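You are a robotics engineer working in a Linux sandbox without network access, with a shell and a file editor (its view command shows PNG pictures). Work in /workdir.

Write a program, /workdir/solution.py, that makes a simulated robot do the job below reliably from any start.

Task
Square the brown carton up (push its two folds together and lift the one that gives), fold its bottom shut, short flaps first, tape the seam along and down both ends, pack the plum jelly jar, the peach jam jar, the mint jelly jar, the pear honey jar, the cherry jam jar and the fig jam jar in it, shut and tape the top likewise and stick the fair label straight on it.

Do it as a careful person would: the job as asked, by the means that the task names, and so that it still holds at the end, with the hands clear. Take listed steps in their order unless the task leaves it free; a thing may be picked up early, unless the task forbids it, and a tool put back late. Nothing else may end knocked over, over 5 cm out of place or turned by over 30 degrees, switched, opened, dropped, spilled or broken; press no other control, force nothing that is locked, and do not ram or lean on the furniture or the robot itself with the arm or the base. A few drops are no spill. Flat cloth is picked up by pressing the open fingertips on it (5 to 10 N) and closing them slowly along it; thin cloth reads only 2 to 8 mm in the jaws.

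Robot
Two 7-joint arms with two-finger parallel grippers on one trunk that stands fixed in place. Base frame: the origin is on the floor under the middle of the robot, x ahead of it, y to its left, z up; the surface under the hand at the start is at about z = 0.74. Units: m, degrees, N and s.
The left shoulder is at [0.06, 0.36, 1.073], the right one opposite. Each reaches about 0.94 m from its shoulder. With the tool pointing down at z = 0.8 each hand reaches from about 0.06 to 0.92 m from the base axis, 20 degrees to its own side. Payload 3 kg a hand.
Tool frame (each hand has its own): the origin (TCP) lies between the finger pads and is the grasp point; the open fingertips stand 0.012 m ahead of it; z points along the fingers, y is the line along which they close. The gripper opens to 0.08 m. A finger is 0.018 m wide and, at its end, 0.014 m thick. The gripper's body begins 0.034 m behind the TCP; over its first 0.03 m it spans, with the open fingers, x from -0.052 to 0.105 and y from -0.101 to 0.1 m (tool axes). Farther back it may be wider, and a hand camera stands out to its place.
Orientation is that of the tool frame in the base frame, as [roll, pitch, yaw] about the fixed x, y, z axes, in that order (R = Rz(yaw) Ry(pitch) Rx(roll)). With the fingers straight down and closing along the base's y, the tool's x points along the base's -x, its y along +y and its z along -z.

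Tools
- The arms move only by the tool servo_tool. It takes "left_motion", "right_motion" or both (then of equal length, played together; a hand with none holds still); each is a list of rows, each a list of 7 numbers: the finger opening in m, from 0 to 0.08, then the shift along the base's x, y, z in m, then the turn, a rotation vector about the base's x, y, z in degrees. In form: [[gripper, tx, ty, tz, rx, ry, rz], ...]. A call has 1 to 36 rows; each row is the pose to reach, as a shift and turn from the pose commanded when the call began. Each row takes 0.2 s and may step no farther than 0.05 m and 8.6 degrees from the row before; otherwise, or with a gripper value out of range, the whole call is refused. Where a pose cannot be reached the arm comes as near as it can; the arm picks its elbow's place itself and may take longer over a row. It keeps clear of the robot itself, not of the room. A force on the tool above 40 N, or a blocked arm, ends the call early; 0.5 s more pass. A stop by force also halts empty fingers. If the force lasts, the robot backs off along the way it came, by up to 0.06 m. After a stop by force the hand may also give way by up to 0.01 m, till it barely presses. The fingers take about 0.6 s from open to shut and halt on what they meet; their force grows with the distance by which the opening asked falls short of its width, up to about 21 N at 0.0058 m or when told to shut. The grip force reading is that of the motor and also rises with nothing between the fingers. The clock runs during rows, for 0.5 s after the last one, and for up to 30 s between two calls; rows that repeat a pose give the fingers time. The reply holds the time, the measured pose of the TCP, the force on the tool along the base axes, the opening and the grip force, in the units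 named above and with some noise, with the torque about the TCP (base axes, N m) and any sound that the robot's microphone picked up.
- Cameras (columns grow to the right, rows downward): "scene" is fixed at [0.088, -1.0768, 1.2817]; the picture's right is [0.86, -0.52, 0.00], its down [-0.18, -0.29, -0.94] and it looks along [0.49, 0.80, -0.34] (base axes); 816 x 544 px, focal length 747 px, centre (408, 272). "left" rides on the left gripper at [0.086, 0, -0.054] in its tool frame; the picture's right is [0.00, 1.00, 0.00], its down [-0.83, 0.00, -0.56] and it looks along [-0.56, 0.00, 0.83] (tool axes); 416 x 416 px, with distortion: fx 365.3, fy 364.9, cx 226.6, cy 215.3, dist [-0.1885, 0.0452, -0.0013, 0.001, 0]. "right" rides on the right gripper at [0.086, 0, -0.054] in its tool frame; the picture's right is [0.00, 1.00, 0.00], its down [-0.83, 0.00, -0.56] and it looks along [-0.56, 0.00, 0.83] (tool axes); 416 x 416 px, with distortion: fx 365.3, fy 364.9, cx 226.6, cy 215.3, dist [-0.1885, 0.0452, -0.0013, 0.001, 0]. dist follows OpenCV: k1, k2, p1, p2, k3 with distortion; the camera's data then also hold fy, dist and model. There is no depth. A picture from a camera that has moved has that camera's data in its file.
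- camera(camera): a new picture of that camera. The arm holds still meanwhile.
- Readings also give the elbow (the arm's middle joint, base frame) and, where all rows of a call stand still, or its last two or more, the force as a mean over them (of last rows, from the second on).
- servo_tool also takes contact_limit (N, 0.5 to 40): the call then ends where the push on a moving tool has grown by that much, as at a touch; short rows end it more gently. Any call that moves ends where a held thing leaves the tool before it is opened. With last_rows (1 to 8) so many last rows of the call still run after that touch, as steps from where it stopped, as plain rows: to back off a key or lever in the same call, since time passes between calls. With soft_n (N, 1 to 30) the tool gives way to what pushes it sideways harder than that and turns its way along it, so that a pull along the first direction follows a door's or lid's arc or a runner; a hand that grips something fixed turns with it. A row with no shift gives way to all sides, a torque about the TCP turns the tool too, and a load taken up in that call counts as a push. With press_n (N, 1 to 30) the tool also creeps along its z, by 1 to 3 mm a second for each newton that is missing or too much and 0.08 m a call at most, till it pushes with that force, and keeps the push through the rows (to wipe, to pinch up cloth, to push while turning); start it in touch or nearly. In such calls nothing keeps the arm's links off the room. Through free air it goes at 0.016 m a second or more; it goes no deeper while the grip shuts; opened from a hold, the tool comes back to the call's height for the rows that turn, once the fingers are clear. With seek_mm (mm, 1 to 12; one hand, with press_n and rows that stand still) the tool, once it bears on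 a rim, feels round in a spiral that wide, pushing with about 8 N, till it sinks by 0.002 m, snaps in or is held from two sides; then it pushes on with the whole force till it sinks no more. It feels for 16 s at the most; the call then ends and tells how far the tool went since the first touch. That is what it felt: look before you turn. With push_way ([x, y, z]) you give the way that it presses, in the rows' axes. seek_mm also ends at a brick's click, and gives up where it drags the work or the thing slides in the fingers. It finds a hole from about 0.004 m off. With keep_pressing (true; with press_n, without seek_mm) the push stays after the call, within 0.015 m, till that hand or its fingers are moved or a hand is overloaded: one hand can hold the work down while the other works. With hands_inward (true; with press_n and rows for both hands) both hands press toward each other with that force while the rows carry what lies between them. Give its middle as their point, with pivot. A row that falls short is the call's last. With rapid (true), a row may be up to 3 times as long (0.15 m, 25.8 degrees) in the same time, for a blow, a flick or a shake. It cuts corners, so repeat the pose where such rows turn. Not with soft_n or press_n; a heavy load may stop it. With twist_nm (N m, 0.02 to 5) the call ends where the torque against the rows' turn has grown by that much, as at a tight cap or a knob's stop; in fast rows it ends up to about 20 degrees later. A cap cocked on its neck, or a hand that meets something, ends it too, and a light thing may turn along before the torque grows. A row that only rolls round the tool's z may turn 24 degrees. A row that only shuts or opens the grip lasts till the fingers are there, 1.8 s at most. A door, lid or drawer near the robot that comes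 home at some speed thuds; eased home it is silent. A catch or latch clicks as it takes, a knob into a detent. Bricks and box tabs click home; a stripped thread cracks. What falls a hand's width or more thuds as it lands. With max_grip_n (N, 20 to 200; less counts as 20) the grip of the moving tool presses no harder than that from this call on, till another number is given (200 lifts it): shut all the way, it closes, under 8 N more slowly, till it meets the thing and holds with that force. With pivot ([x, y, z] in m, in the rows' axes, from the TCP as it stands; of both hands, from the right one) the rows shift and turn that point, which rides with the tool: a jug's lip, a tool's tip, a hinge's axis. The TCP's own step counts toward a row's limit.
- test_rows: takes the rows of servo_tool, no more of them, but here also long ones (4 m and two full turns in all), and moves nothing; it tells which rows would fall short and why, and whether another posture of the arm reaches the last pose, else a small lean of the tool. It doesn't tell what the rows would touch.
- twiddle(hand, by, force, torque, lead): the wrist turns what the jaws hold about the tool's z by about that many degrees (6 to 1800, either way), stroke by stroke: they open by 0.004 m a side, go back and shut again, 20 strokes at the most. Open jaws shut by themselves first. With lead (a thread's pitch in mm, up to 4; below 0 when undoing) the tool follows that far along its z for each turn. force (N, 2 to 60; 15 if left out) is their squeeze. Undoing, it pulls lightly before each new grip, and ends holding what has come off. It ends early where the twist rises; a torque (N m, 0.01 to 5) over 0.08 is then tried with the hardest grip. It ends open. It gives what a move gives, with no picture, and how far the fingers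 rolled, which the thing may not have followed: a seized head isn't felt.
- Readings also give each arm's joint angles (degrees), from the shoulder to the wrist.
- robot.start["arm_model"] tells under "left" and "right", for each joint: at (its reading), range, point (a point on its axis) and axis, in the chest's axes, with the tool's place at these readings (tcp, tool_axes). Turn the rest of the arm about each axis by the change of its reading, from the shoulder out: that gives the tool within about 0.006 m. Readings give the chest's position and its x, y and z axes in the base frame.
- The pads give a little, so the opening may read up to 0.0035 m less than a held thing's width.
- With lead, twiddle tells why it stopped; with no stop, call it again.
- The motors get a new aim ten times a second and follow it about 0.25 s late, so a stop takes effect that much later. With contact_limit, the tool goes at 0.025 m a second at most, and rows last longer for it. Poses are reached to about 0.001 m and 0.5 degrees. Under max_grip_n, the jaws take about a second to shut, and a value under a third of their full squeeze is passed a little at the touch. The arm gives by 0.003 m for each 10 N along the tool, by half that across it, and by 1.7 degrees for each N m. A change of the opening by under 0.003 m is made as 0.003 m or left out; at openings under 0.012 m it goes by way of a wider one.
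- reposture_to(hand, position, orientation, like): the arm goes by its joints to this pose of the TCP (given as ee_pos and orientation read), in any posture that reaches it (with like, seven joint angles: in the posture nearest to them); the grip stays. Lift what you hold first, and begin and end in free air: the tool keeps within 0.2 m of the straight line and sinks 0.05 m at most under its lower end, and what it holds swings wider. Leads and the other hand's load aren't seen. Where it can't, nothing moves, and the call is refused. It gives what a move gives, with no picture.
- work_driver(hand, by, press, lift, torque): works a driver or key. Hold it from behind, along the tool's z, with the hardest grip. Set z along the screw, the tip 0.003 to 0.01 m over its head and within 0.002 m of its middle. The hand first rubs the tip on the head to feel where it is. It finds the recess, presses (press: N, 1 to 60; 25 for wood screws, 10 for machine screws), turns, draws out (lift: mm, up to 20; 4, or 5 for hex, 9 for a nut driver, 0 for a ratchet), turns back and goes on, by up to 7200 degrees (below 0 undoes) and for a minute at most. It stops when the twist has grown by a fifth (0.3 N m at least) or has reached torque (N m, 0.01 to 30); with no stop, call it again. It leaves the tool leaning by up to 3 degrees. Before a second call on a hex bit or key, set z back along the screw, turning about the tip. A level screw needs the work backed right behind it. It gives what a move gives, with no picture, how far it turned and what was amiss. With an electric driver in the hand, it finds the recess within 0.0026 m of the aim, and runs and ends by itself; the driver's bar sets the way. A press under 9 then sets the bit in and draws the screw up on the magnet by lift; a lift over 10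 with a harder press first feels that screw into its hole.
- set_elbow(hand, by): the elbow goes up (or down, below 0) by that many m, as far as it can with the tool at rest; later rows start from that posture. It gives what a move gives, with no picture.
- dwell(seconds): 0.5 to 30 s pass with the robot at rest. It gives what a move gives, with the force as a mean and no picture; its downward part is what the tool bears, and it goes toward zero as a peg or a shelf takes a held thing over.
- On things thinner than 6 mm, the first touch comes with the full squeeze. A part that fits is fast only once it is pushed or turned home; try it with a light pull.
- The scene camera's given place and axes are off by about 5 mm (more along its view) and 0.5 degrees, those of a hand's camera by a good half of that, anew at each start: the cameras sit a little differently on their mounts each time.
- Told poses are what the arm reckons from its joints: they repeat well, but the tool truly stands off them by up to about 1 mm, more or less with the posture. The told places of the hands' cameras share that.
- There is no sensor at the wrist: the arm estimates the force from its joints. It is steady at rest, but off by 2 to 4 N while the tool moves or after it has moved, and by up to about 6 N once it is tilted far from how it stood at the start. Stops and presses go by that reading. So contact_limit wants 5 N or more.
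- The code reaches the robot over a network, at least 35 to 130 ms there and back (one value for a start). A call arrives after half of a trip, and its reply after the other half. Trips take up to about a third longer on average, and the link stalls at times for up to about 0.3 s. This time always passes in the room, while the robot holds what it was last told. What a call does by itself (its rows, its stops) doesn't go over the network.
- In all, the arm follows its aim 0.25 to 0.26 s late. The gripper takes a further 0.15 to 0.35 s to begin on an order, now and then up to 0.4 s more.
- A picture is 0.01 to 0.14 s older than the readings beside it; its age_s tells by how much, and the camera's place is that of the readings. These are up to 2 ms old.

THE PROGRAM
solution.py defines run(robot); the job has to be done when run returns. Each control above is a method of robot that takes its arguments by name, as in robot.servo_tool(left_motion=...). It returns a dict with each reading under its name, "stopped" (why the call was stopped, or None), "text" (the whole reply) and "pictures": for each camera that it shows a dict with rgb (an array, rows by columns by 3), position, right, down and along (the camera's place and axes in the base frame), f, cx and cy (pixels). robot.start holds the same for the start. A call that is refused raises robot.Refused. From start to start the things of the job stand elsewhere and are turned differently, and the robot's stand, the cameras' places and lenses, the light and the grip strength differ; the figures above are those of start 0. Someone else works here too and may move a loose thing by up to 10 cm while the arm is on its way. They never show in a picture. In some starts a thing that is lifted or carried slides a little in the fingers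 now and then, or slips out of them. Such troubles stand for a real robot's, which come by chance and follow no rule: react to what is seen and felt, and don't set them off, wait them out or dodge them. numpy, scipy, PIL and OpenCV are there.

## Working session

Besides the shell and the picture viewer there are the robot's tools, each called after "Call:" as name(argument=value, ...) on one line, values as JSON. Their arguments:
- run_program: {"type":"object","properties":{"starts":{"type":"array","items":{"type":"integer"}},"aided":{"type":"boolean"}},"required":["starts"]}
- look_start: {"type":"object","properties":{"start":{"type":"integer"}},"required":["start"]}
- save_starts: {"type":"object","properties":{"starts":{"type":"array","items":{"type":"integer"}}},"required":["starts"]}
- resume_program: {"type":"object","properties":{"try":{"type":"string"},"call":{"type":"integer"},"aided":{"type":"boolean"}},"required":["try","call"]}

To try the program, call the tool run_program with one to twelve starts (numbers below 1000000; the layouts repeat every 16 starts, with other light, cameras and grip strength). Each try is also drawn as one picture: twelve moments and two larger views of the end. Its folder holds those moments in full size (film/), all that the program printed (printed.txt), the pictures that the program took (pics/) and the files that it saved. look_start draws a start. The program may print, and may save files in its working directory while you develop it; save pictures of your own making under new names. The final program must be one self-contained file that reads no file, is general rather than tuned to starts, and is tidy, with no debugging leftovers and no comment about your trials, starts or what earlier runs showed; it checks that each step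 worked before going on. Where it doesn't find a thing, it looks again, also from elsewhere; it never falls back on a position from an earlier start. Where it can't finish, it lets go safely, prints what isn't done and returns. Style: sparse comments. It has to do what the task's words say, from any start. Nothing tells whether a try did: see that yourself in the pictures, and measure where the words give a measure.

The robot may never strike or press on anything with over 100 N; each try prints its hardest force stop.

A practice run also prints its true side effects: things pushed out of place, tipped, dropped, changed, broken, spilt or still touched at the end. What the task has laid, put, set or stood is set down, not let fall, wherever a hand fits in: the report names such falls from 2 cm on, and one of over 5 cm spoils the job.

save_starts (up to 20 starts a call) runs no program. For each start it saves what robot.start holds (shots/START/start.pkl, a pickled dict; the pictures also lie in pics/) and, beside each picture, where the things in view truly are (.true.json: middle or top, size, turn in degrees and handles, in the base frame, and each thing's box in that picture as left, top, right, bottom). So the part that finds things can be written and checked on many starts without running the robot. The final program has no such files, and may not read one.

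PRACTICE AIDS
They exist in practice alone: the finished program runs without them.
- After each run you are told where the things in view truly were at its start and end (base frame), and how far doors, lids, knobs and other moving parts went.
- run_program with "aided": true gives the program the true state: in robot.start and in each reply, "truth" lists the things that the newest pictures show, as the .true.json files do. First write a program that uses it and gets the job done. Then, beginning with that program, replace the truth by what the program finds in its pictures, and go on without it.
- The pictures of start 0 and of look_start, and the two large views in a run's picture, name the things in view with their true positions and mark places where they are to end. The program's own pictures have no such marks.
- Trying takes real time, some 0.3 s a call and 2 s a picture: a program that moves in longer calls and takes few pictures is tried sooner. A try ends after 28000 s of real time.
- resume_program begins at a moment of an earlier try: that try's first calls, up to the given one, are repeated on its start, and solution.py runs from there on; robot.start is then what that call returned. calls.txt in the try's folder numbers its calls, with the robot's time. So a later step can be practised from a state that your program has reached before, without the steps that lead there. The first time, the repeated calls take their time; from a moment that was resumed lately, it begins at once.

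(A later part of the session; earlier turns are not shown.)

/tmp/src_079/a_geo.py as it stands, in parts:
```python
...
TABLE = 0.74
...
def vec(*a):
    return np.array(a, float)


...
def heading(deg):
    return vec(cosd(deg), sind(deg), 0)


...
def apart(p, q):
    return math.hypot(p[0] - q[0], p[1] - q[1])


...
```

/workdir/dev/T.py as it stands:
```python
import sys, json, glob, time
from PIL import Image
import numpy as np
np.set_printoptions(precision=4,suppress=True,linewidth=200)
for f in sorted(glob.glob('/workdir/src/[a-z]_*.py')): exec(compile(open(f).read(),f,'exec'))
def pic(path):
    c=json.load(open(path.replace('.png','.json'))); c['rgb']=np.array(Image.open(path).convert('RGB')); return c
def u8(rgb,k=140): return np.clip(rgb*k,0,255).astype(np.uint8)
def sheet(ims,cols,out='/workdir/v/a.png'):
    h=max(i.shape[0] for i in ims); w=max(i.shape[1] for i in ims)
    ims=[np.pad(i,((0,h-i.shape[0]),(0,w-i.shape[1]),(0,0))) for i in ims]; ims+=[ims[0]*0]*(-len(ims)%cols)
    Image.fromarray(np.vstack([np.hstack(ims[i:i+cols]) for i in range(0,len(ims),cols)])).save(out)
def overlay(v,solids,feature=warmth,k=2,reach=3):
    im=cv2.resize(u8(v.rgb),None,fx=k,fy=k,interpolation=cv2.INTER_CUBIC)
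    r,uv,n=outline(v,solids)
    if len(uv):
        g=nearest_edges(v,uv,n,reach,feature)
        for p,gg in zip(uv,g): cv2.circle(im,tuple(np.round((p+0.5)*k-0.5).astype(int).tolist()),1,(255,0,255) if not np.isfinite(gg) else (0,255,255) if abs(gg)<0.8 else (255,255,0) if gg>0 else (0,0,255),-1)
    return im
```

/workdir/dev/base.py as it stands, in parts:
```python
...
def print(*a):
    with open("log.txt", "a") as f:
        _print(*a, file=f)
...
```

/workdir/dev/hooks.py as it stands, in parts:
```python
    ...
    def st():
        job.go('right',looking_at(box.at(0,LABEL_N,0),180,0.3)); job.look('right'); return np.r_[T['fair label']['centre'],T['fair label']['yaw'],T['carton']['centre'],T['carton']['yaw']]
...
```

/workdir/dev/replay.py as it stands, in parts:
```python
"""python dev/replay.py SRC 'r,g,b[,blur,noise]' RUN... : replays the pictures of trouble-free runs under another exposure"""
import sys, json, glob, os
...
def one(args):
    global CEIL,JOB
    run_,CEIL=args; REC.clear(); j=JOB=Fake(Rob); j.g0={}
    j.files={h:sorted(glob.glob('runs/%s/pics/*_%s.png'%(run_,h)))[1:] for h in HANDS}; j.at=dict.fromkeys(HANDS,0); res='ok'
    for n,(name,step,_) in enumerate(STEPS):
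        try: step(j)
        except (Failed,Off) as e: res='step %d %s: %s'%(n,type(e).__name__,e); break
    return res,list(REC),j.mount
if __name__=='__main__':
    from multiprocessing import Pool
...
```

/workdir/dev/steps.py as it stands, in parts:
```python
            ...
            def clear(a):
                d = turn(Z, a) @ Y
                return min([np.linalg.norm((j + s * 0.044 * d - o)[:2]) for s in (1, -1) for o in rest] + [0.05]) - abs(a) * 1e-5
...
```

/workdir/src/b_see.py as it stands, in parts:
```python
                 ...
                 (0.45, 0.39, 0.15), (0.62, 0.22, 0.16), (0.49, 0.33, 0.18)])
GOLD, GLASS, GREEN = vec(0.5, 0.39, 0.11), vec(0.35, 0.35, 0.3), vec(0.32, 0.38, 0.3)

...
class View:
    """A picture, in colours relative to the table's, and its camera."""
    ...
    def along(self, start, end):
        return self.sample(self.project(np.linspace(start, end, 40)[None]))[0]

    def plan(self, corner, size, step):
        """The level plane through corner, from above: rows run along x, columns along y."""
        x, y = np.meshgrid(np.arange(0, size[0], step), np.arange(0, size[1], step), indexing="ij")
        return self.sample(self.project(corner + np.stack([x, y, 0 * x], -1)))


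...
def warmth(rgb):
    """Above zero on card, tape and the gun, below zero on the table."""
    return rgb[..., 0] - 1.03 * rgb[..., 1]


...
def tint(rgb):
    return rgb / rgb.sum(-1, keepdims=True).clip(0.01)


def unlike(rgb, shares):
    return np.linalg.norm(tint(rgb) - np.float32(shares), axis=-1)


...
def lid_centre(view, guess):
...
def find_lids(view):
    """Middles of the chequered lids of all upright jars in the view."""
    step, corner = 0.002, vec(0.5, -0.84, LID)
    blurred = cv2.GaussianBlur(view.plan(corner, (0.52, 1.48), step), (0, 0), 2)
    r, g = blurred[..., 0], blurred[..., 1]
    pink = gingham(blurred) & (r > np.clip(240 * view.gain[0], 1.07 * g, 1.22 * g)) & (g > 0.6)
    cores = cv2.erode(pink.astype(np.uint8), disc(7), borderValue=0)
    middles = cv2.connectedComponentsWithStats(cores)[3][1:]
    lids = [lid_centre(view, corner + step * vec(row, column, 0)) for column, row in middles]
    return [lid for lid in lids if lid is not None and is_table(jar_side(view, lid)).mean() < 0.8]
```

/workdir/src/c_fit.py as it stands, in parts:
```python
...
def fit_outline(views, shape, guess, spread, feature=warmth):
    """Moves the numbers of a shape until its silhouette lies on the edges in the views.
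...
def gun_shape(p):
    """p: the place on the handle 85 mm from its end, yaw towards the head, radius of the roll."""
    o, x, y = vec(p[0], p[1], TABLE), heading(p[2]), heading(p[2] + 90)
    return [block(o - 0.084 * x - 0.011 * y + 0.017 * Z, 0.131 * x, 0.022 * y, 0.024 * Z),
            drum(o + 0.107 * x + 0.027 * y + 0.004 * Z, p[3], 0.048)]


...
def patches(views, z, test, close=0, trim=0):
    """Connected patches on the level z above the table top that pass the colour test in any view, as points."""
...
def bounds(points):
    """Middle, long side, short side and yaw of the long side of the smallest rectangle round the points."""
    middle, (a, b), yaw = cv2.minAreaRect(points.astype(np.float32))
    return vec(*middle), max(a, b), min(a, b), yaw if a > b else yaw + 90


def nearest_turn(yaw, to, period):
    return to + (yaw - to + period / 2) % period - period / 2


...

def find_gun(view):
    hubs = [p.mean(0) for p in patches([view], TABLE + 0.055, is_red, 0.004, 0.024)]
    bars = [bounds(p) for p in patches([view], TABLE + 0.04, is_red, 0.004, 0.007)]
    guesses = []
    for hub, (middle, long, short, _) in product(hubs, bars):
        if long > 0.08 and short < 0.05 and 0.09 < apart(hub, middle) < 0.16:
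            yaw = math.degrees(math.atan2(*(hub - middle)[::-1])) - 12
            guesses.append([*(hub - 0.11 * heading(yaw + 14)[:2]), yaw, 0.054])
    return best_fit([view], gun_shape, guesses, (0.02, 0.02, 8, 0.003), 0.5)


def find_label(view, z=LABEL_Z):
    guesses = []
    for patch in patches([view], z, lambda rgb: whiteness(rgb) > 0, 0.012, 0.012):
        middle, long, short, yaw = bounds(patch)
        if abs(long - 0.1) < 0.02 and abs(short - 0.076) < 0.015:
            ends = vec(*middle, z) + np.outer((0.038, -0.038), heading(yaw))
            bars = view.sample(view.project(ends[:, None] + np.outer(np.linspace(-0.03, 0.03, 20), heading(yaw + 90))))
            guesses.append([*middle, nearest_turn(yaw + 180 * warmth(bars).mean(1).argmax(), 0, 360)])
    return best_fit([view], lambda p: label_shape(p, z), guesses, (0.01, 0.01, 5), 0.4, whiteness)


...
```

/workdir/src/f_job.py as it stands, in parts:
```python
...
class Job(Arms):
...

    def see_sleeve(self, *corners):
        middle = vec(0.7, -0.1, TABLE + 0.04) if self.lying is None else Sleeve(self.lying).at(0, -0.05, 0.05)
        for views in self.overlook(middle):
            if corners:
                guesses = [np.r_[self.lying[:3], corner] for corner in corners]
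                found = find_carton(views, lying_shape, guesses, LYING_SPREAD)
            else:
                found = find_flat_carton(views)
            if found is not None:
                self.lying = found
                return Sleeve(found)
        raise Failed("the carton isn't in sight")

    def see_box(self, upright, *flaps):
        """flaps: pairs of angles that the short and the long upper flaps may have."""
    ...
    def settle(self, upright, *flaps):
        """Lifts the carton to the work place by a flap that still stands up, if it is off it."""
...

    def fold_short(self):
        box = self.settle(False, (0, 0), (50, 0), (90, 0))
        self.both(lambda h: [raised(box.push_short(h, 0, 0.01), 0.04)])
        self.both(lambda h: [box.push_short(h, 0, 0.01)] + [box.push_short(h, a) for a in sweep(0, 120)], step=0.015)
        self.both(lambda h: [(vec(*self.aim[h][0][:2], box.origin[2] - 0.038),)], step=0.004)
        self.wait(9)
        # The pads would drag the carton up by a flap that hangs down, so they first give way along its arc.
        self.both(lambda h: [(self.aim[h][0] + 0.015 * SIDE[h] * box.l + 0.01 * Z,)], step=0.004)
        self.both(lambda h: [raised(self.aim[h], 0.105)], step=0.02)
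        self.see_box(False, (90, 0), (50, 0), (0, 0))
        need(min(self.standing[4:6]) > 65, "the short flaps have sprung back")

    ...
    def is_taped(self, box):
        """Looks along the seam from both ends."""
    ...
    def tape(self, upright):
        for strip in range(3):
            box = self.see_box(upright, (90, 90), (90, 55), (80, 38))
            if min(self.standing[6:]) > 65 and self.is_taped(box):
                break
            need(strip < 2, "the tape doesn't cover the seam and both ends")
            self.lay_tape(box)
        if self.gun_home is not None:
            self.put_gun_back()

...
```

View /workdir/v/a.png

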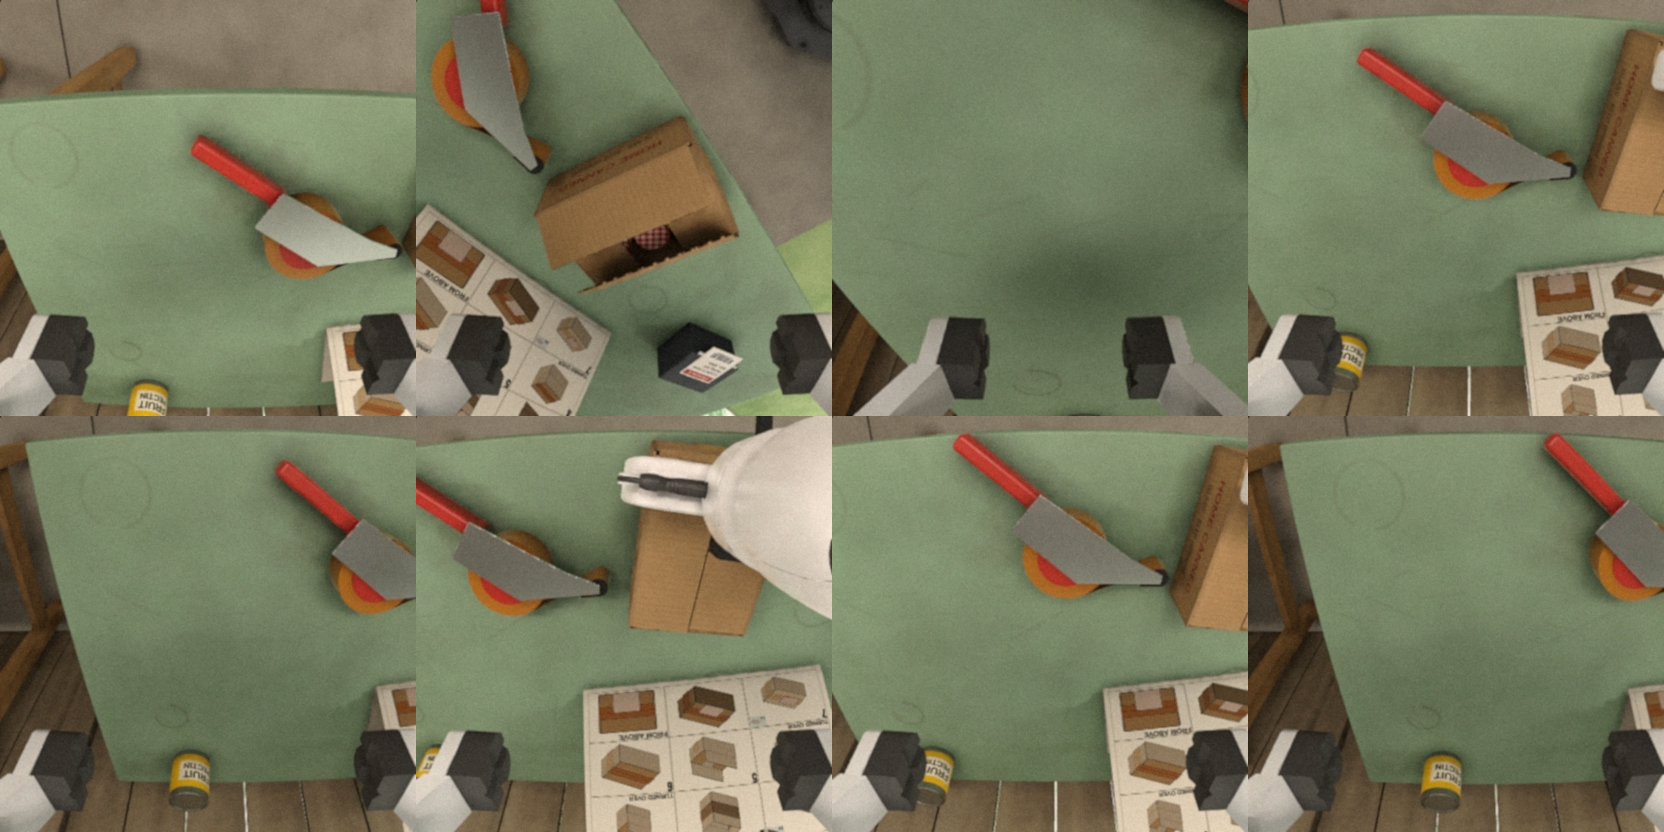

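```bash
cd /workdir && sleep 200; cut -c1-190 /tmp/replay.txt; cat dev/mkexp.py; cat dev/e4.py
```

```text
079_start144 None ok | margin [(0.23, '443_right'), (0.24, '223_right')] | dev 0.0 mm 513_right, 0.0 deg
079_start144 [1.2, 1.26, 1.33] ok | margin [(0.21, '/491_left'), (0.23, '443_right')] | dev 0.3 mm /002_left, 0.1 deg
079_start144 [1.3, 1.2, 1.15] ok | margin [(0.13, '/491_left'), (0.23, '443_right')] | dev 0.4 mm /002_left, 0.2 deg
079_start144 [1.3, 1.8, 2.2] ok | margin [(0.22, '443_right'), (0.24, '223_right')] | dev 0.2 mm 503_right, 0.2 deg
079_start144 [1.9, 1.45, 1.25] ok | margin [(0.17, '/491_left'), (0.23, '443_right')] | dev 0.4 mm /002_left, 0.2 deg
079_start144 [1.22, 1.26, 1.3, 0.8, 3.0] ok | margin [(0.2, '443_right'), (0.22, '503_right')] | dev 0.5 mm 170_right, 0.2 deg
079_start145 None ok | margin [(0.17, '222_right'), (0.21, '004_right')] | dev 0.0 mm 513_right, 0.0 deg
079_start145 [1.2, 1.26, 1.33] ok | margin [(0.16, '222_right'), (0.21, '004_right')] | dev 0.3 mm 214_right, 0.1 deg
079_start145 [1.3, 1.2, 1.15] ok | margin [(0.19, '222_right'), (0.2, '/490_left')] | dev 0.5 mm 186_right, 0.3 deg
079_start145 [1.3, 1.8, 2.2] ok | margin [(0.17, '222_right'), (0.21, '004_right')] | dev 0.2 mm 169_right, 0.1 deg
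079_start145 [1.9, 1.45, 1.25] ok | margin [(0.17, '222_right'), (0.21, '/490_left')] | dev 0.3 mm /490_left, 0.1 deg
079_start145 [1.22, 1.26, 1.3, 0.8, 3.0] ok | margin [(0.1, '222_right'), (0.15, '224_right')] | dev 0.9 mm 181_right, 0.3 deg
075_start129 None ok | margin [(0.21, '432_right'), (0.22, '217_right')] | dev 0.0 mm 501_right, 0.0 deg
075_start129 [1.2, 1.26, 1.33] ok | margin [(0.21, '432_right'), (0.23, '217_right')] | dev 0.9 mm /002_left, 0.1 deg
075_start129 [1.3, 1.2, 1.15] ok | margin [(0.14, '/002_left'), (0.2, '491_right')] | dev 1.2 mm /002_left, 0.2 deg
075_start129 [1.3, 1.8, 2.2] ok | margin [(0.22, '217_right'), (0.23, '432_right')] | dev 0.2 mm 179_right, 0.1 deg
075_start129 [1.9, 1.45, 1.25] ok | margin [(0.22, '217_right'), (0.23, '432_right')] | dev 1.0 mm /002_left, 0.1 deg
075_start129 [1.22, 1.26, 1.3, 0.8, 3.0] ok | margin [(0.15, '432_right'), (0.2, '214_right')] | dev 0.9 mm 004_right, 0.2 deg
072_start121 None ok | margin [(0.17, '318_right'), (0.19, '411_right')] | dev 0.0 mm 506_right, 0.0 deg
072_start121 [1.2, 1.26, 1.33] step 4 Failed: the short flaps have sprung back | margin [(0.21, '176_right'), (0.26, '142_right')] | dev 0.4 mm 190_right, 0.1 deg
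072_start121 [1.3, 1.2, 1.15] ok | margin [(0.18, '318_right'), (0.2, '411_right')] | dev 0.2 mm 411_right, 0.2 deg
072_start121 [1.3, 1.8, 2.2] ok | margin [(0.16, '318_right'), (0.19, '411_right')] | dev 0.2 mm 214_right, 0.2 deg
072_start121 [1.9, 1.45, 1.25] ok | margin [(0.17, '318_right'), (0.19, '411_right')] | dev 0.2 mm 506_right, 0.3 deg
072_start121 [1.22, 1.26, 1.3, 0.8, 3.0] ok | margin [(0.18, '318_right'), (0.19, '226_right')] | dev 0.9 mm 318_right, 0.7 deg
072_start119 None ok | margin [(0.23, '213_right'), (0.23, '428_right')] | dev 0.0 mm 497_right, 0.0 deg
072_start119 [1.2, 1.26, 1.33] ok | margin [(0.23, '213_right'), (0.23, '428_right')] | dev 0.3 mm /475_left, 0.1 deg
072_start119 [1.3, 1.2, 1.15] ok | margin [(0.23, '213_right'), (0.23, '428_right')] | dev 0.4 mm /002_left, 0.2 deg
072_start119 [1.3, 1.8, 2.2] ok | margin [(0.23, '213_right'), (0.23, '428_right')] | dev 0.1 mm 141_right, 0.1 deg
072_start119 [1.9, 1.45, 1.25] ok | margin [(0.23, '213_right'), (0.23, '428_right')] | dev 0.4 mm /475_left, 0.1 deg
072_start119 [1.22, 1.26, 1.3, 0.8, 3.0] ok | margin [(0.19, '213_right'), (0.22, '428_right')] | dev 0.5 mm 417_right, 0.2 deg
"""mkexp.py file : src + experiment run()"""
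import sys,glob
src=''.join(open(f).read() for f in sorted(glob.glob('/workdir/src/[a-z]_*.py')))
open('/workdir/solution.py','w').write(src+'\n'+open(sys.argv[1]).read())
import json, pickle
np.set_printoptions(precision=4,suppress=True,linewidth=200)
def log(*a):
    with open('log.txt','a') as f: print(*a,file=f)
REC=[]
class Prox:
    def __init__(s,r): s._r=r; s.start=r.start; s.Refused=r.Refused; s.T={}; s.n=0
    def __getattr__(s,name):
        def call(**kw):
            s.n+=1; rep=getattr(s._r,name)(**kw)
            s.T.update({t['name']:t for t in rep.get('truth',[])})
            if name=='camera': REC.append(dict(n=s.n,tag=s.__dict__.get('tag'),h=kw['camera'],pic=rep['pictures'][kw['camera']],T=[{a:t[a] for a in('name','centre','yaw','tilt')} for t in rep['truth'] if 'jar' in t['name'] or 'gun' in t['name'] or 'label' in t['name']]))
            elif s.__dict__.get('tag'):
                for h in HANDS:
                    if h+'_motion' in kw:
                        q=np.array(rep[h+'_joint angles']); m=np.minimum(q-[-164,-99,-164,25,-164,-33,-209],[164,99,164,174,164,179,119]-q)
                        log('  #%d'%s.n,h[0],np.round(rep[h+'_ee_pos'],3),np.round(rep[h+'_ft_force']),rep[h+'_opening'],'m%d/%d'%(m.min(),m.argmin()+1),rep['stopped'] or '',[l for l in rep['text'].split('\n') if 'heard' in l or 'reach' in l])
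            return rep
        return call

def topple(j,h,lid,site,place,y0,g):
    j.take_jar(h,lid,turn(Y,-25)@DOWN,-0.008*Z)
    j.go(h,raised(j.aim[h],0.11)); R=turn(Y,50)@DOWN
    mid=vec(*site,TABLE+0.03)
    j.go(h,(mid+0.14*Z,),(mid+0.12*Z,R),(mid+0.02*Z,R)); j.lower(h,(mid-0.002*Z,R),6); j.go(h,(None,None,0.078),(),()); j.go(h,(mid+0.12*Z,)); j.held.clear()
    c=vec(*site,TABLE+0.027)-0.026*X
    p=vec(*place,TABLE+0.035); tilt=np.clip(360*(apart(p,SHOULDER[h])-0.765),0,33)
    j.go(h,(c+0.12*Z,lean(heading(y0),tilt*(y0==180)),0.08)); j.go(h,(c+0.008*Z,),step=0.02); w=j.shut(h); j.go(h,(c+0.12*Z,))
    j.go(h,((p+c)/2+0.12*Z,lean(-X,tilt)),(p+0.12*Z,lean(heading(g),tilt)))
    j.go(h,(p+0.02*Z,)); j.lower(h,(p,j.aim[h][1]),8); j.go(h,(None,None,min(w+0.012,0.08)),(),()); j.go(h,(p+0.12*Z,)); j.go(h,(vec(0.65,p[1],1.0),DOWN))
_ff=find_fallen_jar
def find_fallen_jar(v,near):
    r=_ff(v,near); log('   found',r); return r
_fg=Job.fallen_grip
def _g(s,h,jar,near):
    r=_fg(s,h,jar,near); log('   grip',r,[(t['centre'],t['yaw']+90) for n,t in s.robot.T.items() if 'jar' in n and t['tilt']>60]); return r
Job.fallen_grip=_g
def run(robot):
    robot=Prox(robot); j=Job(robot)
    def tidy():
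        for _ in range(5):
            try: j.park_jars(); return True
            except (Failed,robot.Refused) as e: log('trouble:',e); j.let_go()
    tidy()
    for h,d in zip(HANDS,(0.915,0.912)):
        try:
            R=turn(Y,-42)@DOWN; off=vec(-0.02,0,-0.007)
            a=max((-12,-8,0,8) if h=='left' else (0,4),key=lambda a:min(0.11,*(room(vec(*SHOULDER[h],0)+r*heading(a),j.fixtures()) for r in (0.8,0.86,0.91))))
            j.take_jar(h,j.spots[h][2],R,off); j.go(h,raised(j.aim[h],0.12)); Y_=turn(Z,a)
            j.put_down(h,(vec(*SHOULDER[h],LID)+d*heading(a)+Y_@off,Y_@R),0.1,0.074); j.go(h,(vec(0.65,j.aim[h][0][1],1.05),DOWN))
        except (Failed,robot.Refused) as e: log('FAR SETUP FAILED',repr(e)); j.let_go()
    robot.tag='r'; robot.camera(camera='scene'); REC.pop()
    log('FAR',[(t['centre'][:2],round(min(apart(t['centre'],s) for s in SHOULDER.values()),3)) for n,t in robot.T.items() if 'jar' in n])
    log('RESULT',tidy(),[(t['centre'][:2],t['tilt']) for n,t in robot.T.items() if 'jar' in n])
    rng=np.random.default_rng(int(robot.start['pictures']['left']['f']*1000)+int(j.label[0]*1e4))
    for h in HANDS:
        for k in (2,1):
            try:
                robot.tag=None; far=k==1
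                y0=rng.choice((90,180,270)); g=rng.uniform(150,210) if far else rng.uniform(90,270)
                for _ in range(500):
                    place=rng.uniform((0.6,0.1),(0.88,0.55)) if h=='left' else rng.uniform((0.6,-0.74),(0.88,-0.3))
                    near=j.fixtures()+[drum(s,0.026,0) for i,s in enumerate(j.spots[h]) if i!=k]
                    if far: g=math.degrees(math.atan2(*(SHOULDER[h]-place)[::-1]))%360+rng.uniform(-25,25)
                    P=vec(*place,0); side=heading(g+90)
                    if min(room(P+s*side,j.fixtures()[:1]) for s in (-0.08,0,0.08))>0.04 and room(P+0.07*heading(g),near if far else near[:1])>0.04 and min(room(P+s*side,near) for s in (-0.045,0.045))>0.014 and room(P,near)>0.038 and (0.8<apart(place,SHOULDER[h])<0.86 if far else apart(place,SHOULDER[h])<0.78 and room(P,near)<0.06): break
                log('=====',h,k,place,y0,g)
                topple(j,h,j.spots[h][k],(0.635,-0.35) if h=='right' else (0.635,0.14),place,y0,g)
            except (Failed,robot.Refused) as e: log('SETUP FAILED',repr(e)); j.let_go()
            robot.tag='r'
            ok=tidy(); log('RESULT',ok,[(t['centre'][:2],t['tilt']) for n,t in robot.T.items() if 'jar' in n])
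            if not ok: break
        if not ok: break
    pickle.dump([r for r in REC if r['tag']][-40:],open('ly.pkl','wb'))
```

```bash
cd /workdir && cat > /tmp/t12.py <<'E'
import sys
sys.argv=['x','src']
exec(open('dev/replay.py').read().replace("if __name__=='__main__':","if 0:"))
_b=best_fit
def best_fit(views,shape,guesses,spread,least,feature=warmth):
    if sys._getframe(3).f_code.co_name=='fold_short':
        for g in guesses:
            n,s,sd=fit_outline(views,shape,g,spread,feature); print('  ',g[4],n[3:].round(0),round(s,2),sd[4:6].round(1))
    return _b(views,shape,guesses,spread,least,feature)
STEPS=STEPS[:5]
for c in (None,[1.2,1.26,1.33]): print(one(('072_start121',c))[0])
E
python /tmp/t12.py; for f in runs/079_start*/log.txt; do awk '/STEP 4/{a=1} /STEP 5/{a=0} a&&/FIT/{l=$0} END{print l}' $f | sed 's/sd.*//' ; done; for f in runs/079_start*/log.txt; do awk '/STEP 5/{a=1} a&&/FIT/{print; exit}' $f | sed 's/sd.*//' ; done
```

```text
   90.0 [88. 90. 90. -2.  0.] 0.91 [8. 8.]
   50.0 [88. 49. 49. -2.  0.] 0.9 [7.2 7.5]
   0.0 [88. 29.  5. -2.  0.] 0.84 [0.4 1. ]
ok
   90.0 [88. 90. 90. -3.  0.] 0.82 [8. 8.]
   50.0 [88. 50. 50. -3.  0.] 0.89 [7.9 7.7]
   0.0 [88. 29.  3. -3. -0.] 0.81 [0.4 1. ]
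step 4 Failed: the short flaps have sprung back
  FIT@163 [ 0.6746 -0.0968] [-10.3  88.2  90.   90.   -0.6  -1.4] share [0.93, 0.93, 0.87] 
  FIT@163 [ 0.6722 -0.0996] [-9.4 87.5 90.  90.  -1.9 -1.2] share [0.92, 0.93, 0.89] 
  FIT@188 [ 0.6701 -0.0983] [-9.8 88.4 90.  90.  -0.1 -0.4] share [0.85, 0.86, 0.75] 
  FIT@214 [ 0.6737 -0.0985] [-10.9  87.7  90.   90.   -0.7   0.3] share [0.9, 0.91, 0.78] 
  FIT@171 [ 0.6739 -0.0991] [-10.6  88.3  90.   90.    0.   -0. ] share [0.92, 0.91, 0.82] 
  FIT@189 [ 0.6751 -0.0969] [-10.7  88.5  90.   90.   -0.5  -1.2] share [0.91, 0.92, 0.89] 
  FIT@163 [ 0.6705 -0.097 ] [-10.5  88.3  90.   90.   -1.   -1.3] share [0.89, 0.91, 0.87] 

  FIT@189 [ 0.6736 -0.0986] [-9.7 87.8 90.  90.  -0.  -0.7] share [0.89, 0.89, 0.79] 
  FIT@188 [ 0.6737 -0.0992] [-10.8  88.1  90.   90.   -1.3  -0.6] share [0.92, 0.91, 0.79] 
  FIT@189 [ 0.6725 -0.0983] [-10.2  87.7  90.   90.   -1.    0.2] share [0.91, 0.9, 0.77] 
  FIT@163 [ 0.6727 -0.0984] [-10.3  88.4  90.   90.    1.1   0.3] share [0.87, 0.87, 0.76] 
  FIT@167 [ 0.6745 -0.0967] [-10.4  88.1  90.   90.   -0.6  -1.3] share [0.94, 0.63] 
  FIT@167 [ 0.6723 -0.0997] [-9.4 87.4 90.  90.  -1.7 -1. ] share [0.92, 0.63] 
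  FIT@192 [ 0.6701 -0.0984] [-9.8 88.3 90.  90.  -0.4 -0.2] share [0.85, 0.59] 
  FIT@218 [ 0.6736 -0.0985] [-10.9  87.8  90.   90.   -0.3   0.2] share [0.9, 0.59] 
  FIT@175 [ 0.6742 -0.099 ] [-10.7  88.2  90.   90.    0.2  -0.1] share [0.92, 0.6] 
  FIT@193 [ 0.6751 -0.0969] [-10.7  88.5  90.   90.   -0.5  -1.1] share [0.92, 0.63] 
  FIT@167 [ 0.6706 -0.0979] [-10.7  88.4  90.   90.   -0.9  -0.8] share [0.93, 0.57] 
  FIT@193 [ 0.6736 -0.0986] [-9.7 87.8 90.  90.  -0.6 -0.6] share [0.9, 0.61] 
  FIT@192 [ 0.6736 -0.0993] [-10.7  88.1  90.   90.   -1.3  -0.9] share [0.92, 0.6] 
  FIT@193 [ 0.6727 -0.0985] [-10.2  87.8  90.   90.   -0.3  -0.1] share [0.9, 0.6] 
  FIT@167 [ 0.6727 -0.0985] [-10.4  88.5  90.   90.    1.3   0.3] share [0.87, 0.59] 
```

```bash
cd /workdir && python - <<'E'
p='src/f_job.py'; s=open(p).read()
s=s.replace("box = self.settle(False, (0, 0), (50, 0), (90, 0))","box = self.settle(False, (0, 0), (90, 0))")
s=s.replace("self.see_box(False, (90, 0), (50, 0), (0, 0))","self.see_box(False, (90, 0), (0, 0))")
open(p,'w').write(s)
E
cat > dev/decide.py <<'E'
"""margins of the either/or decisions in replays"""
import sys
sys.argv=['x','src']
exec(open('dev/replay.py').read().replace("if __name__=='__main__':","if 0:"))
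OUT=[]
def best_fit(views,shape,guesses,spread,least,feature=warmth):
    fits=[fit_outline(views,shape,g,spread,feature) for g in guesses]
    if not fits: return None
    adj=[f[1]+0.06*(k==0) for k,f in enumerate(fits)]; w=int(np.argmax(adj)); f=sys._getframe(1)
    while f.f_code.co_name in ('find_carton','see_box','see_sleeve','settle'): f=f.f_back
    for k,o in enumerate(fits):
        if fits[w][1]>=least and len(o[0])>3 and np.abs(o[0]-fits[w][0])[3:].max()>15: OUT.append(('%s:%d step%d'%(f.f_code.co_name,f.f_lineno,STEP[0]),adj[w]-adj[k],fits[w][0][3:].round(),o[0][3:].round()))
    return fits[w][0] if fits[w][1]>=least else None
STEP=[0]
def wrap(n,st):
    def f(j): STEP[0]=n; st(j)
    return f
STEPS=[(a,wrap(n,b),c) for n,(a,b,c) in enumerate(STEPS)]
def go(a):
    OUT.clear(); r=one(a)[0]; return r,[(*o,a) for o in OUT]
from multiprocessing import Pool
runs='072_start119 072_start120 072_start121 075_start129 075_start132 075_start137 079_start144 079_start145 079_start150 079_start165'.split()
with Pool(2) as P: R=P.map(go,[(r,c) for r in runs for c in (None,[1.3,1.35,1.4,0.7,3])])
print([r for r,_ in R]); A=sum((o for _,o in R),[])
for k in sorted({a[0] for a in A}):
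    L=sorted((a for a in A if a[0]==k),key=lambda a:a[1]); print(k,len(L),[round(float(a[1]),2) for a in L[:5]],*L[0][2:])
E
time python dev/decide.py
```

```text
['ok', 'ok', 'ok', 'ok', 'ok', 'ok', 'ok', 'ok', 'ok', 'ok', 'ok', 'step 0 Off: left camera, after /006_left.png, in scan', 'ok', 'ok', 'ok', 'ok', 'ok', 'ok', 'ok', 'ok']
fold_long:403 step5 23 [0.32, 0.33, 0.33, 0.34, 0.34] [88. 90. 90. -2. -0.] [88. 90. 90. 52. 50.] ('072_start121', [1.3, 1.35, 1.4, 0.7, 3])
fold_long:409 step5 1 [0.11] [87. 90. 90. 48. 51.] [87. 90. 90. 48. 32.] ('072_start121', None)
fold_short:391 step4 19 [0.15, 0.15, 0.15, 0.16, 0.16] [86.  1.  1. -0.  0.] [86. 90. 90.  0.  0.] ('075_start129', None)
fold_short:399 step4 19 [0.08, 0.08, 0.09, 0.11, 0.11] [88. 90. 90. -1. -1.] [88. 38.  6. -1. -1.] ('079_start150', [1.3, 1.35, 1.4, 0.7, 3])
shut_top:452 step10 38 [0.23, 0.23, 0.28, 0.29, 0.29] [ 92. -60. -62. -65. -66.] [ 92.  55.  55. -66. -66.] ('072_start120', [1.3, 1.35, 1.4, 0.7, 3])
shut_top:469 step10 20 [0.11, 0.47, 0.51, 0.51, 0.52] [93. 80. 80. 39. 40.] [93. 65. 68. 38. 39.] ('079_start150', [1.3, 1.35, 1.4, 0.7, 3])
spread_flaps:441 step8 76 [0.27, 0.29, 0.33, 0.33, 0.33] [93.  1.  1.  0.  3.] [ 93.   1.   0. -86. -43.] ('079_start165', [1.3, 1.35, 1.4, 0.7, 3])
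spread_flaps:447 step8 38 [0.12, 0.13, 0.15, 0.21, 0.22] [ 92. -60. -63. -66. -66.] [ 92. -59.   7. -66. -66.] ('075_start129', None)
square:339 step2 4 [0.41, 0.42, 0.52, 0.55] [92.] [71.] ('072_start120', [1.3, 1.35, 1.4, 0.7, 3])
tape:526 step11 67 [0.01, 0.02, 0.04, 0.04, 0.04] [93. 90. 90. 90. 90.] [93. 90. 90. 76. 74.] ('079_start144', None)
tape:526 step6 57 [0.02, 0.02, 0.03, 0.03, 0.04] [88. 80. 80. 51. 52.] [88. 90. 90. 90. 90.] ('079_start165', [1.3, 1.35, 1.4, 0.7, 3])
real	2m56.448s
user	5m13.877s
sys	0m4.931s
```

```bash
cd /workdir && python - <<'E'
p='src/f_job.py'; s=open(p).read()
s=s.replace("if min(self.standing[6:]) > 65 and self.is_taped(box):","if (strip or min(self.standing[6:]) > 65) and self.is_taped(box):")
open(p,'w').write(s)
E
cat > /tmp/t13.py <<'E'
exec(open('/workdir/dev/T.py').read())
d='runs/075_start137/pics/'; p=pic(d+'009_right.png'); v0=View(p); ims=[u8(v0.rgb,120)]
for c in ((1.2,1.26,1.33),(1.3,1.35,1.4)):
    q=dict(p); q['rgb']=(p['rgb']*v0.gain*255/c).clip(0,255).round().astype(np.uint8); v=View(q); ims.append(u8(v.rgb,120))
    for l in find_lids(v0): 
        a=[x.plan(l-(0.01,0.01,0),(0.02,0.02),0.001).reshape(-1,3).mean(0) for x in (v0,v)]; print(*a,a[1][0]/a[1][1],lid_centre(v,l))
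    print(len(find_lids(v)))
sheet([cv2.resize(i[40:300,160:400],None,fx=2,fy=2) for i in ims],3)
E
python /tmp/t13.py
```

```text
[1.5736 1.1021 1.0407] [1.286  1.1061 1.0376] 1.1625891 [ 0.6793 -0.3407  0.805 ]
[1.5911 1.2013 1.114 ] [1.3014 1.1988 1.1103] 1.0855675 [ 0.7644 -0.3405  0.805 ]
[1.4607 1.0556 0.9707] [1.2362 1.0612 0.9763] 1.1648831 [ 0.8498 -0.3405  0.805 ]
3
[1.5736 1.1021 1.0407] [1.3374 1.0961 1.0284] 1.2200559 [ 0.6792 -0.3407  0.805 ]
[1.5911 1.2013 1.114 ] [1.3483 1.1925 1.1023] 1.1306206 [ 0.7644 -0.3406  0.805 ]
[1.4607 1.0556 0.9707] [1.2987 1.0547 0.9681] 1.2313102 [ 0.8499 -0.3405  0.805 ]
3
```

View /workdir/v/a.png

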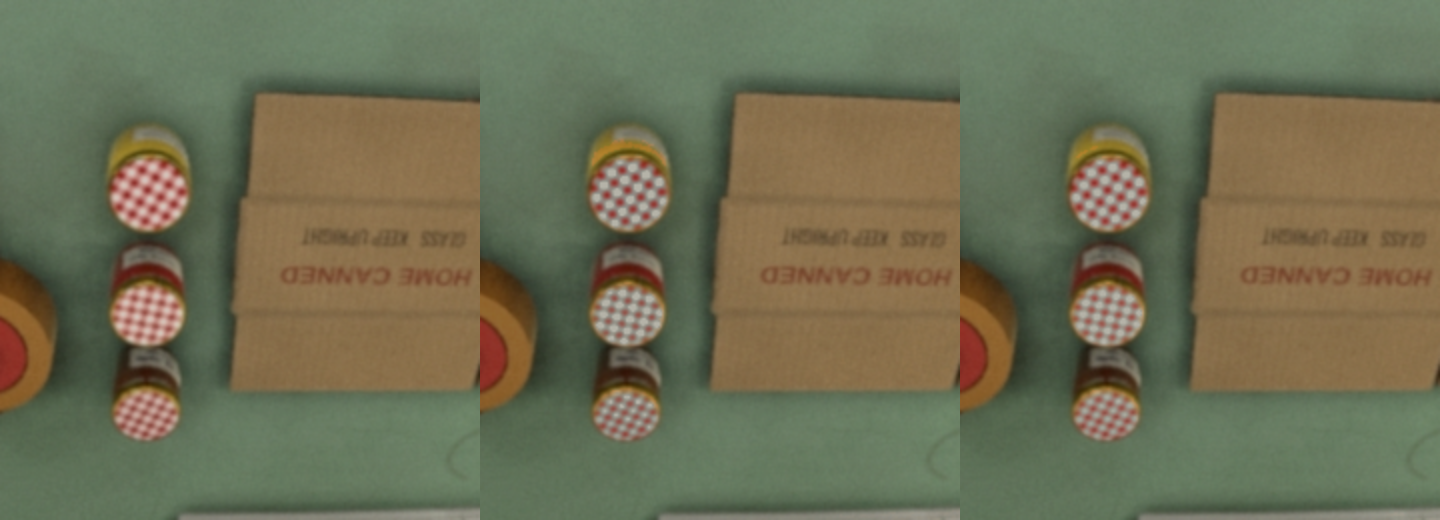

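```bash
cd /workdir && python - <<'E'
p='src/b_see.py'; s=open(p).read()
s=s.replace("240 * view.gain[0]","228 * view.gain[0]")
open(p,'w').write(s)
p='src/c_fit.py'; s=open(p).read()
s=s.replace('''yaw towards the head, radius of the roll."""
    o, x, y = vec(p[0], p[1], TABLE), heading(p[2]), heading(p[2] + 90)
''','''yaw towards the head, radius of the roll, -1 if upside down."""
    o, x, y = vec(p[0], p[1], TABLE), heading(p[2]), np.sign(p[4]) * heading(p[2] + 90)
''')
a=s.index("def find_gun"); b=s.index("def find_label")
s=s[:a]+'''def find_gun(view):
    hubs = [p.mean(0) for p in patches([view], TABLE + 0.055, is_red, 0.004, 0.024)]
    bars = [bounds(p) for p in patches([view], TABLE + 0.04, is_red, 0.004, 0.007)]
    guesses = []
    for middle, long, _, axis in (bar for bar in bars if bar[1] > 0.08 and bar[2] < 0.05):
        for hub in (hub for hub in hubs if 0.09 < apart(hub, middle) < 0.16):
            yaw = math.degrees(math.atan2(*(hub - middle)[::-1])) - 12
            guesses.append([*(hub - 0.11 * heading(yaw + 14)[:2]), yaw, 0.054, 1])
        # Upside down, a grey plate hides most of the roll.
        for yaw in (axis, axis + 180):
            x, y = heading(yaw), heading(yaw + 90)
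            o = vec(*middle, TABLE + 0.05) + (long / 2 - 0.047) * x
            plate, roll = (view.along(o + 0.085 * x - s * y, o + 0.125 * x - s * y) for s in (0.01, 0.066))
            if np.median(unlike(plate, GREY)) < 0.04 and np.median(warmth(roll)) > 0.1:
                guesses.append([*o[:2], nearest_turn(yaw, 0, 360), 0.054, -1])
    return best_fit([view], gun_shape, guesses, (0.02, 0.02, 8, 0.003, 0.01), 0.5)


'''+s[b:]
open(p,'w').write(s)
p='src/b_see.py'; s=open(p).read()
s=s.replace("GOLD, GLASS, GREEN = vec(0.5, 0.39, 0.11), vec(0.35, 0.35, 0.3), vec(0.32, 0.38, 0.3)","GOLD, GLASS, GREEN, GREY = vec(0.5, 0.39, 0.11), vec(0.35, 0.35, 0.3), vec(0.32, 0.38, 0.3), vec(0.335, 0.345, 0.32)")
open(p,'w').write(s)
E
cat > /tmp/t14.py <<'E'
exec(open('/workdir/dev/T.py').read())
_bf=best_fit
def best_fit(v,sh,g,sp,least):
    print('   guesses',np.array(g),[round(float(fit_outline(v,sh,x,sp)[1]),2) for x in g]); return _bf(v,sh,g,sp,0)
d='runs/079_start152/'
fs=sorted(glob.glob(d+'pics/*_right.png')); g=View(pic(fs[1])).gain; ims=[]
for f in fs[-28:-20]+fs[-5:-1]:
    v=View(pic(f),g); print(f[-13:]); p=find_gun(v)
    if p is not None:
        o=vec(*p[:2],TABLE+0.05); x,y=heading(p[2]),heading(p[2]+90); print('  ',p,np.median(tint(v.along(o+0.085*x-0.01*y,o+0.125*x-0.01*y)),0))
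    ims.append(u8(v.rgb) if p is None else overlay(v,gun_shape(p),k=1))
sheet(ims,4)
E
python /tmp/t14.py
```

```text
485_right.png
   guesses [] []
494_right.png
   guesses [] []
496_right.png
   guesses [[ 0.6392 -0.4352 54.4623  0.054  -1.    ]] [0.65]
   [ 0.6514 -0.4222 54.5957  0.054  -1.    ] [0.3311 0.3478 0.3215]
498_right.png
   guesses [[ 0.6443 -0.4348 55.2222  0.054  -1.    ]] [0.65]
   [ 0.6515 -0.4236 55.2205  0.0538 -1.    ] [0.3273 0.3493 0.3229]
500_right.png
   guesses [] []
502_right.png
   guesses [] []
504_right.png
   guesses [[ 0.6359 -0.4291 53.6732  0.054  -1.    ]] [0.7]
   [ 0.6466 -0.4181 53.7573  0.0543 -1.    ] [0.3241 0.3485 0.3273]
515_right.png
   guesses [] []
586_right.png
   guesses [[ 0.5927 -0.4167 48.0128  0.054  -1.    ]] [0.63]
   [ 0.6048 -0.4036 48.5391  0.054  -1.    ] [0.3315 0.3471 0.3216]
588_right.png
   guesses [[ 0.5969 -0.4146 49.7636  0.054  -1.    ]] [0.55]
   [ 0.6049 -0.405  50.0893  0.0543 -1.    ] [0.3311 0.3479 0.3213]
590_right.png
   guesses [[ 0.5863 -0.412  47.4896  0.054  -1.    ]] [0.62]
   [ 0.6036 -0.4006 47.7675  0.0541 -1.    ] [0.3357 0.347  0.3175]
592_right.png
   guesses [] []
```

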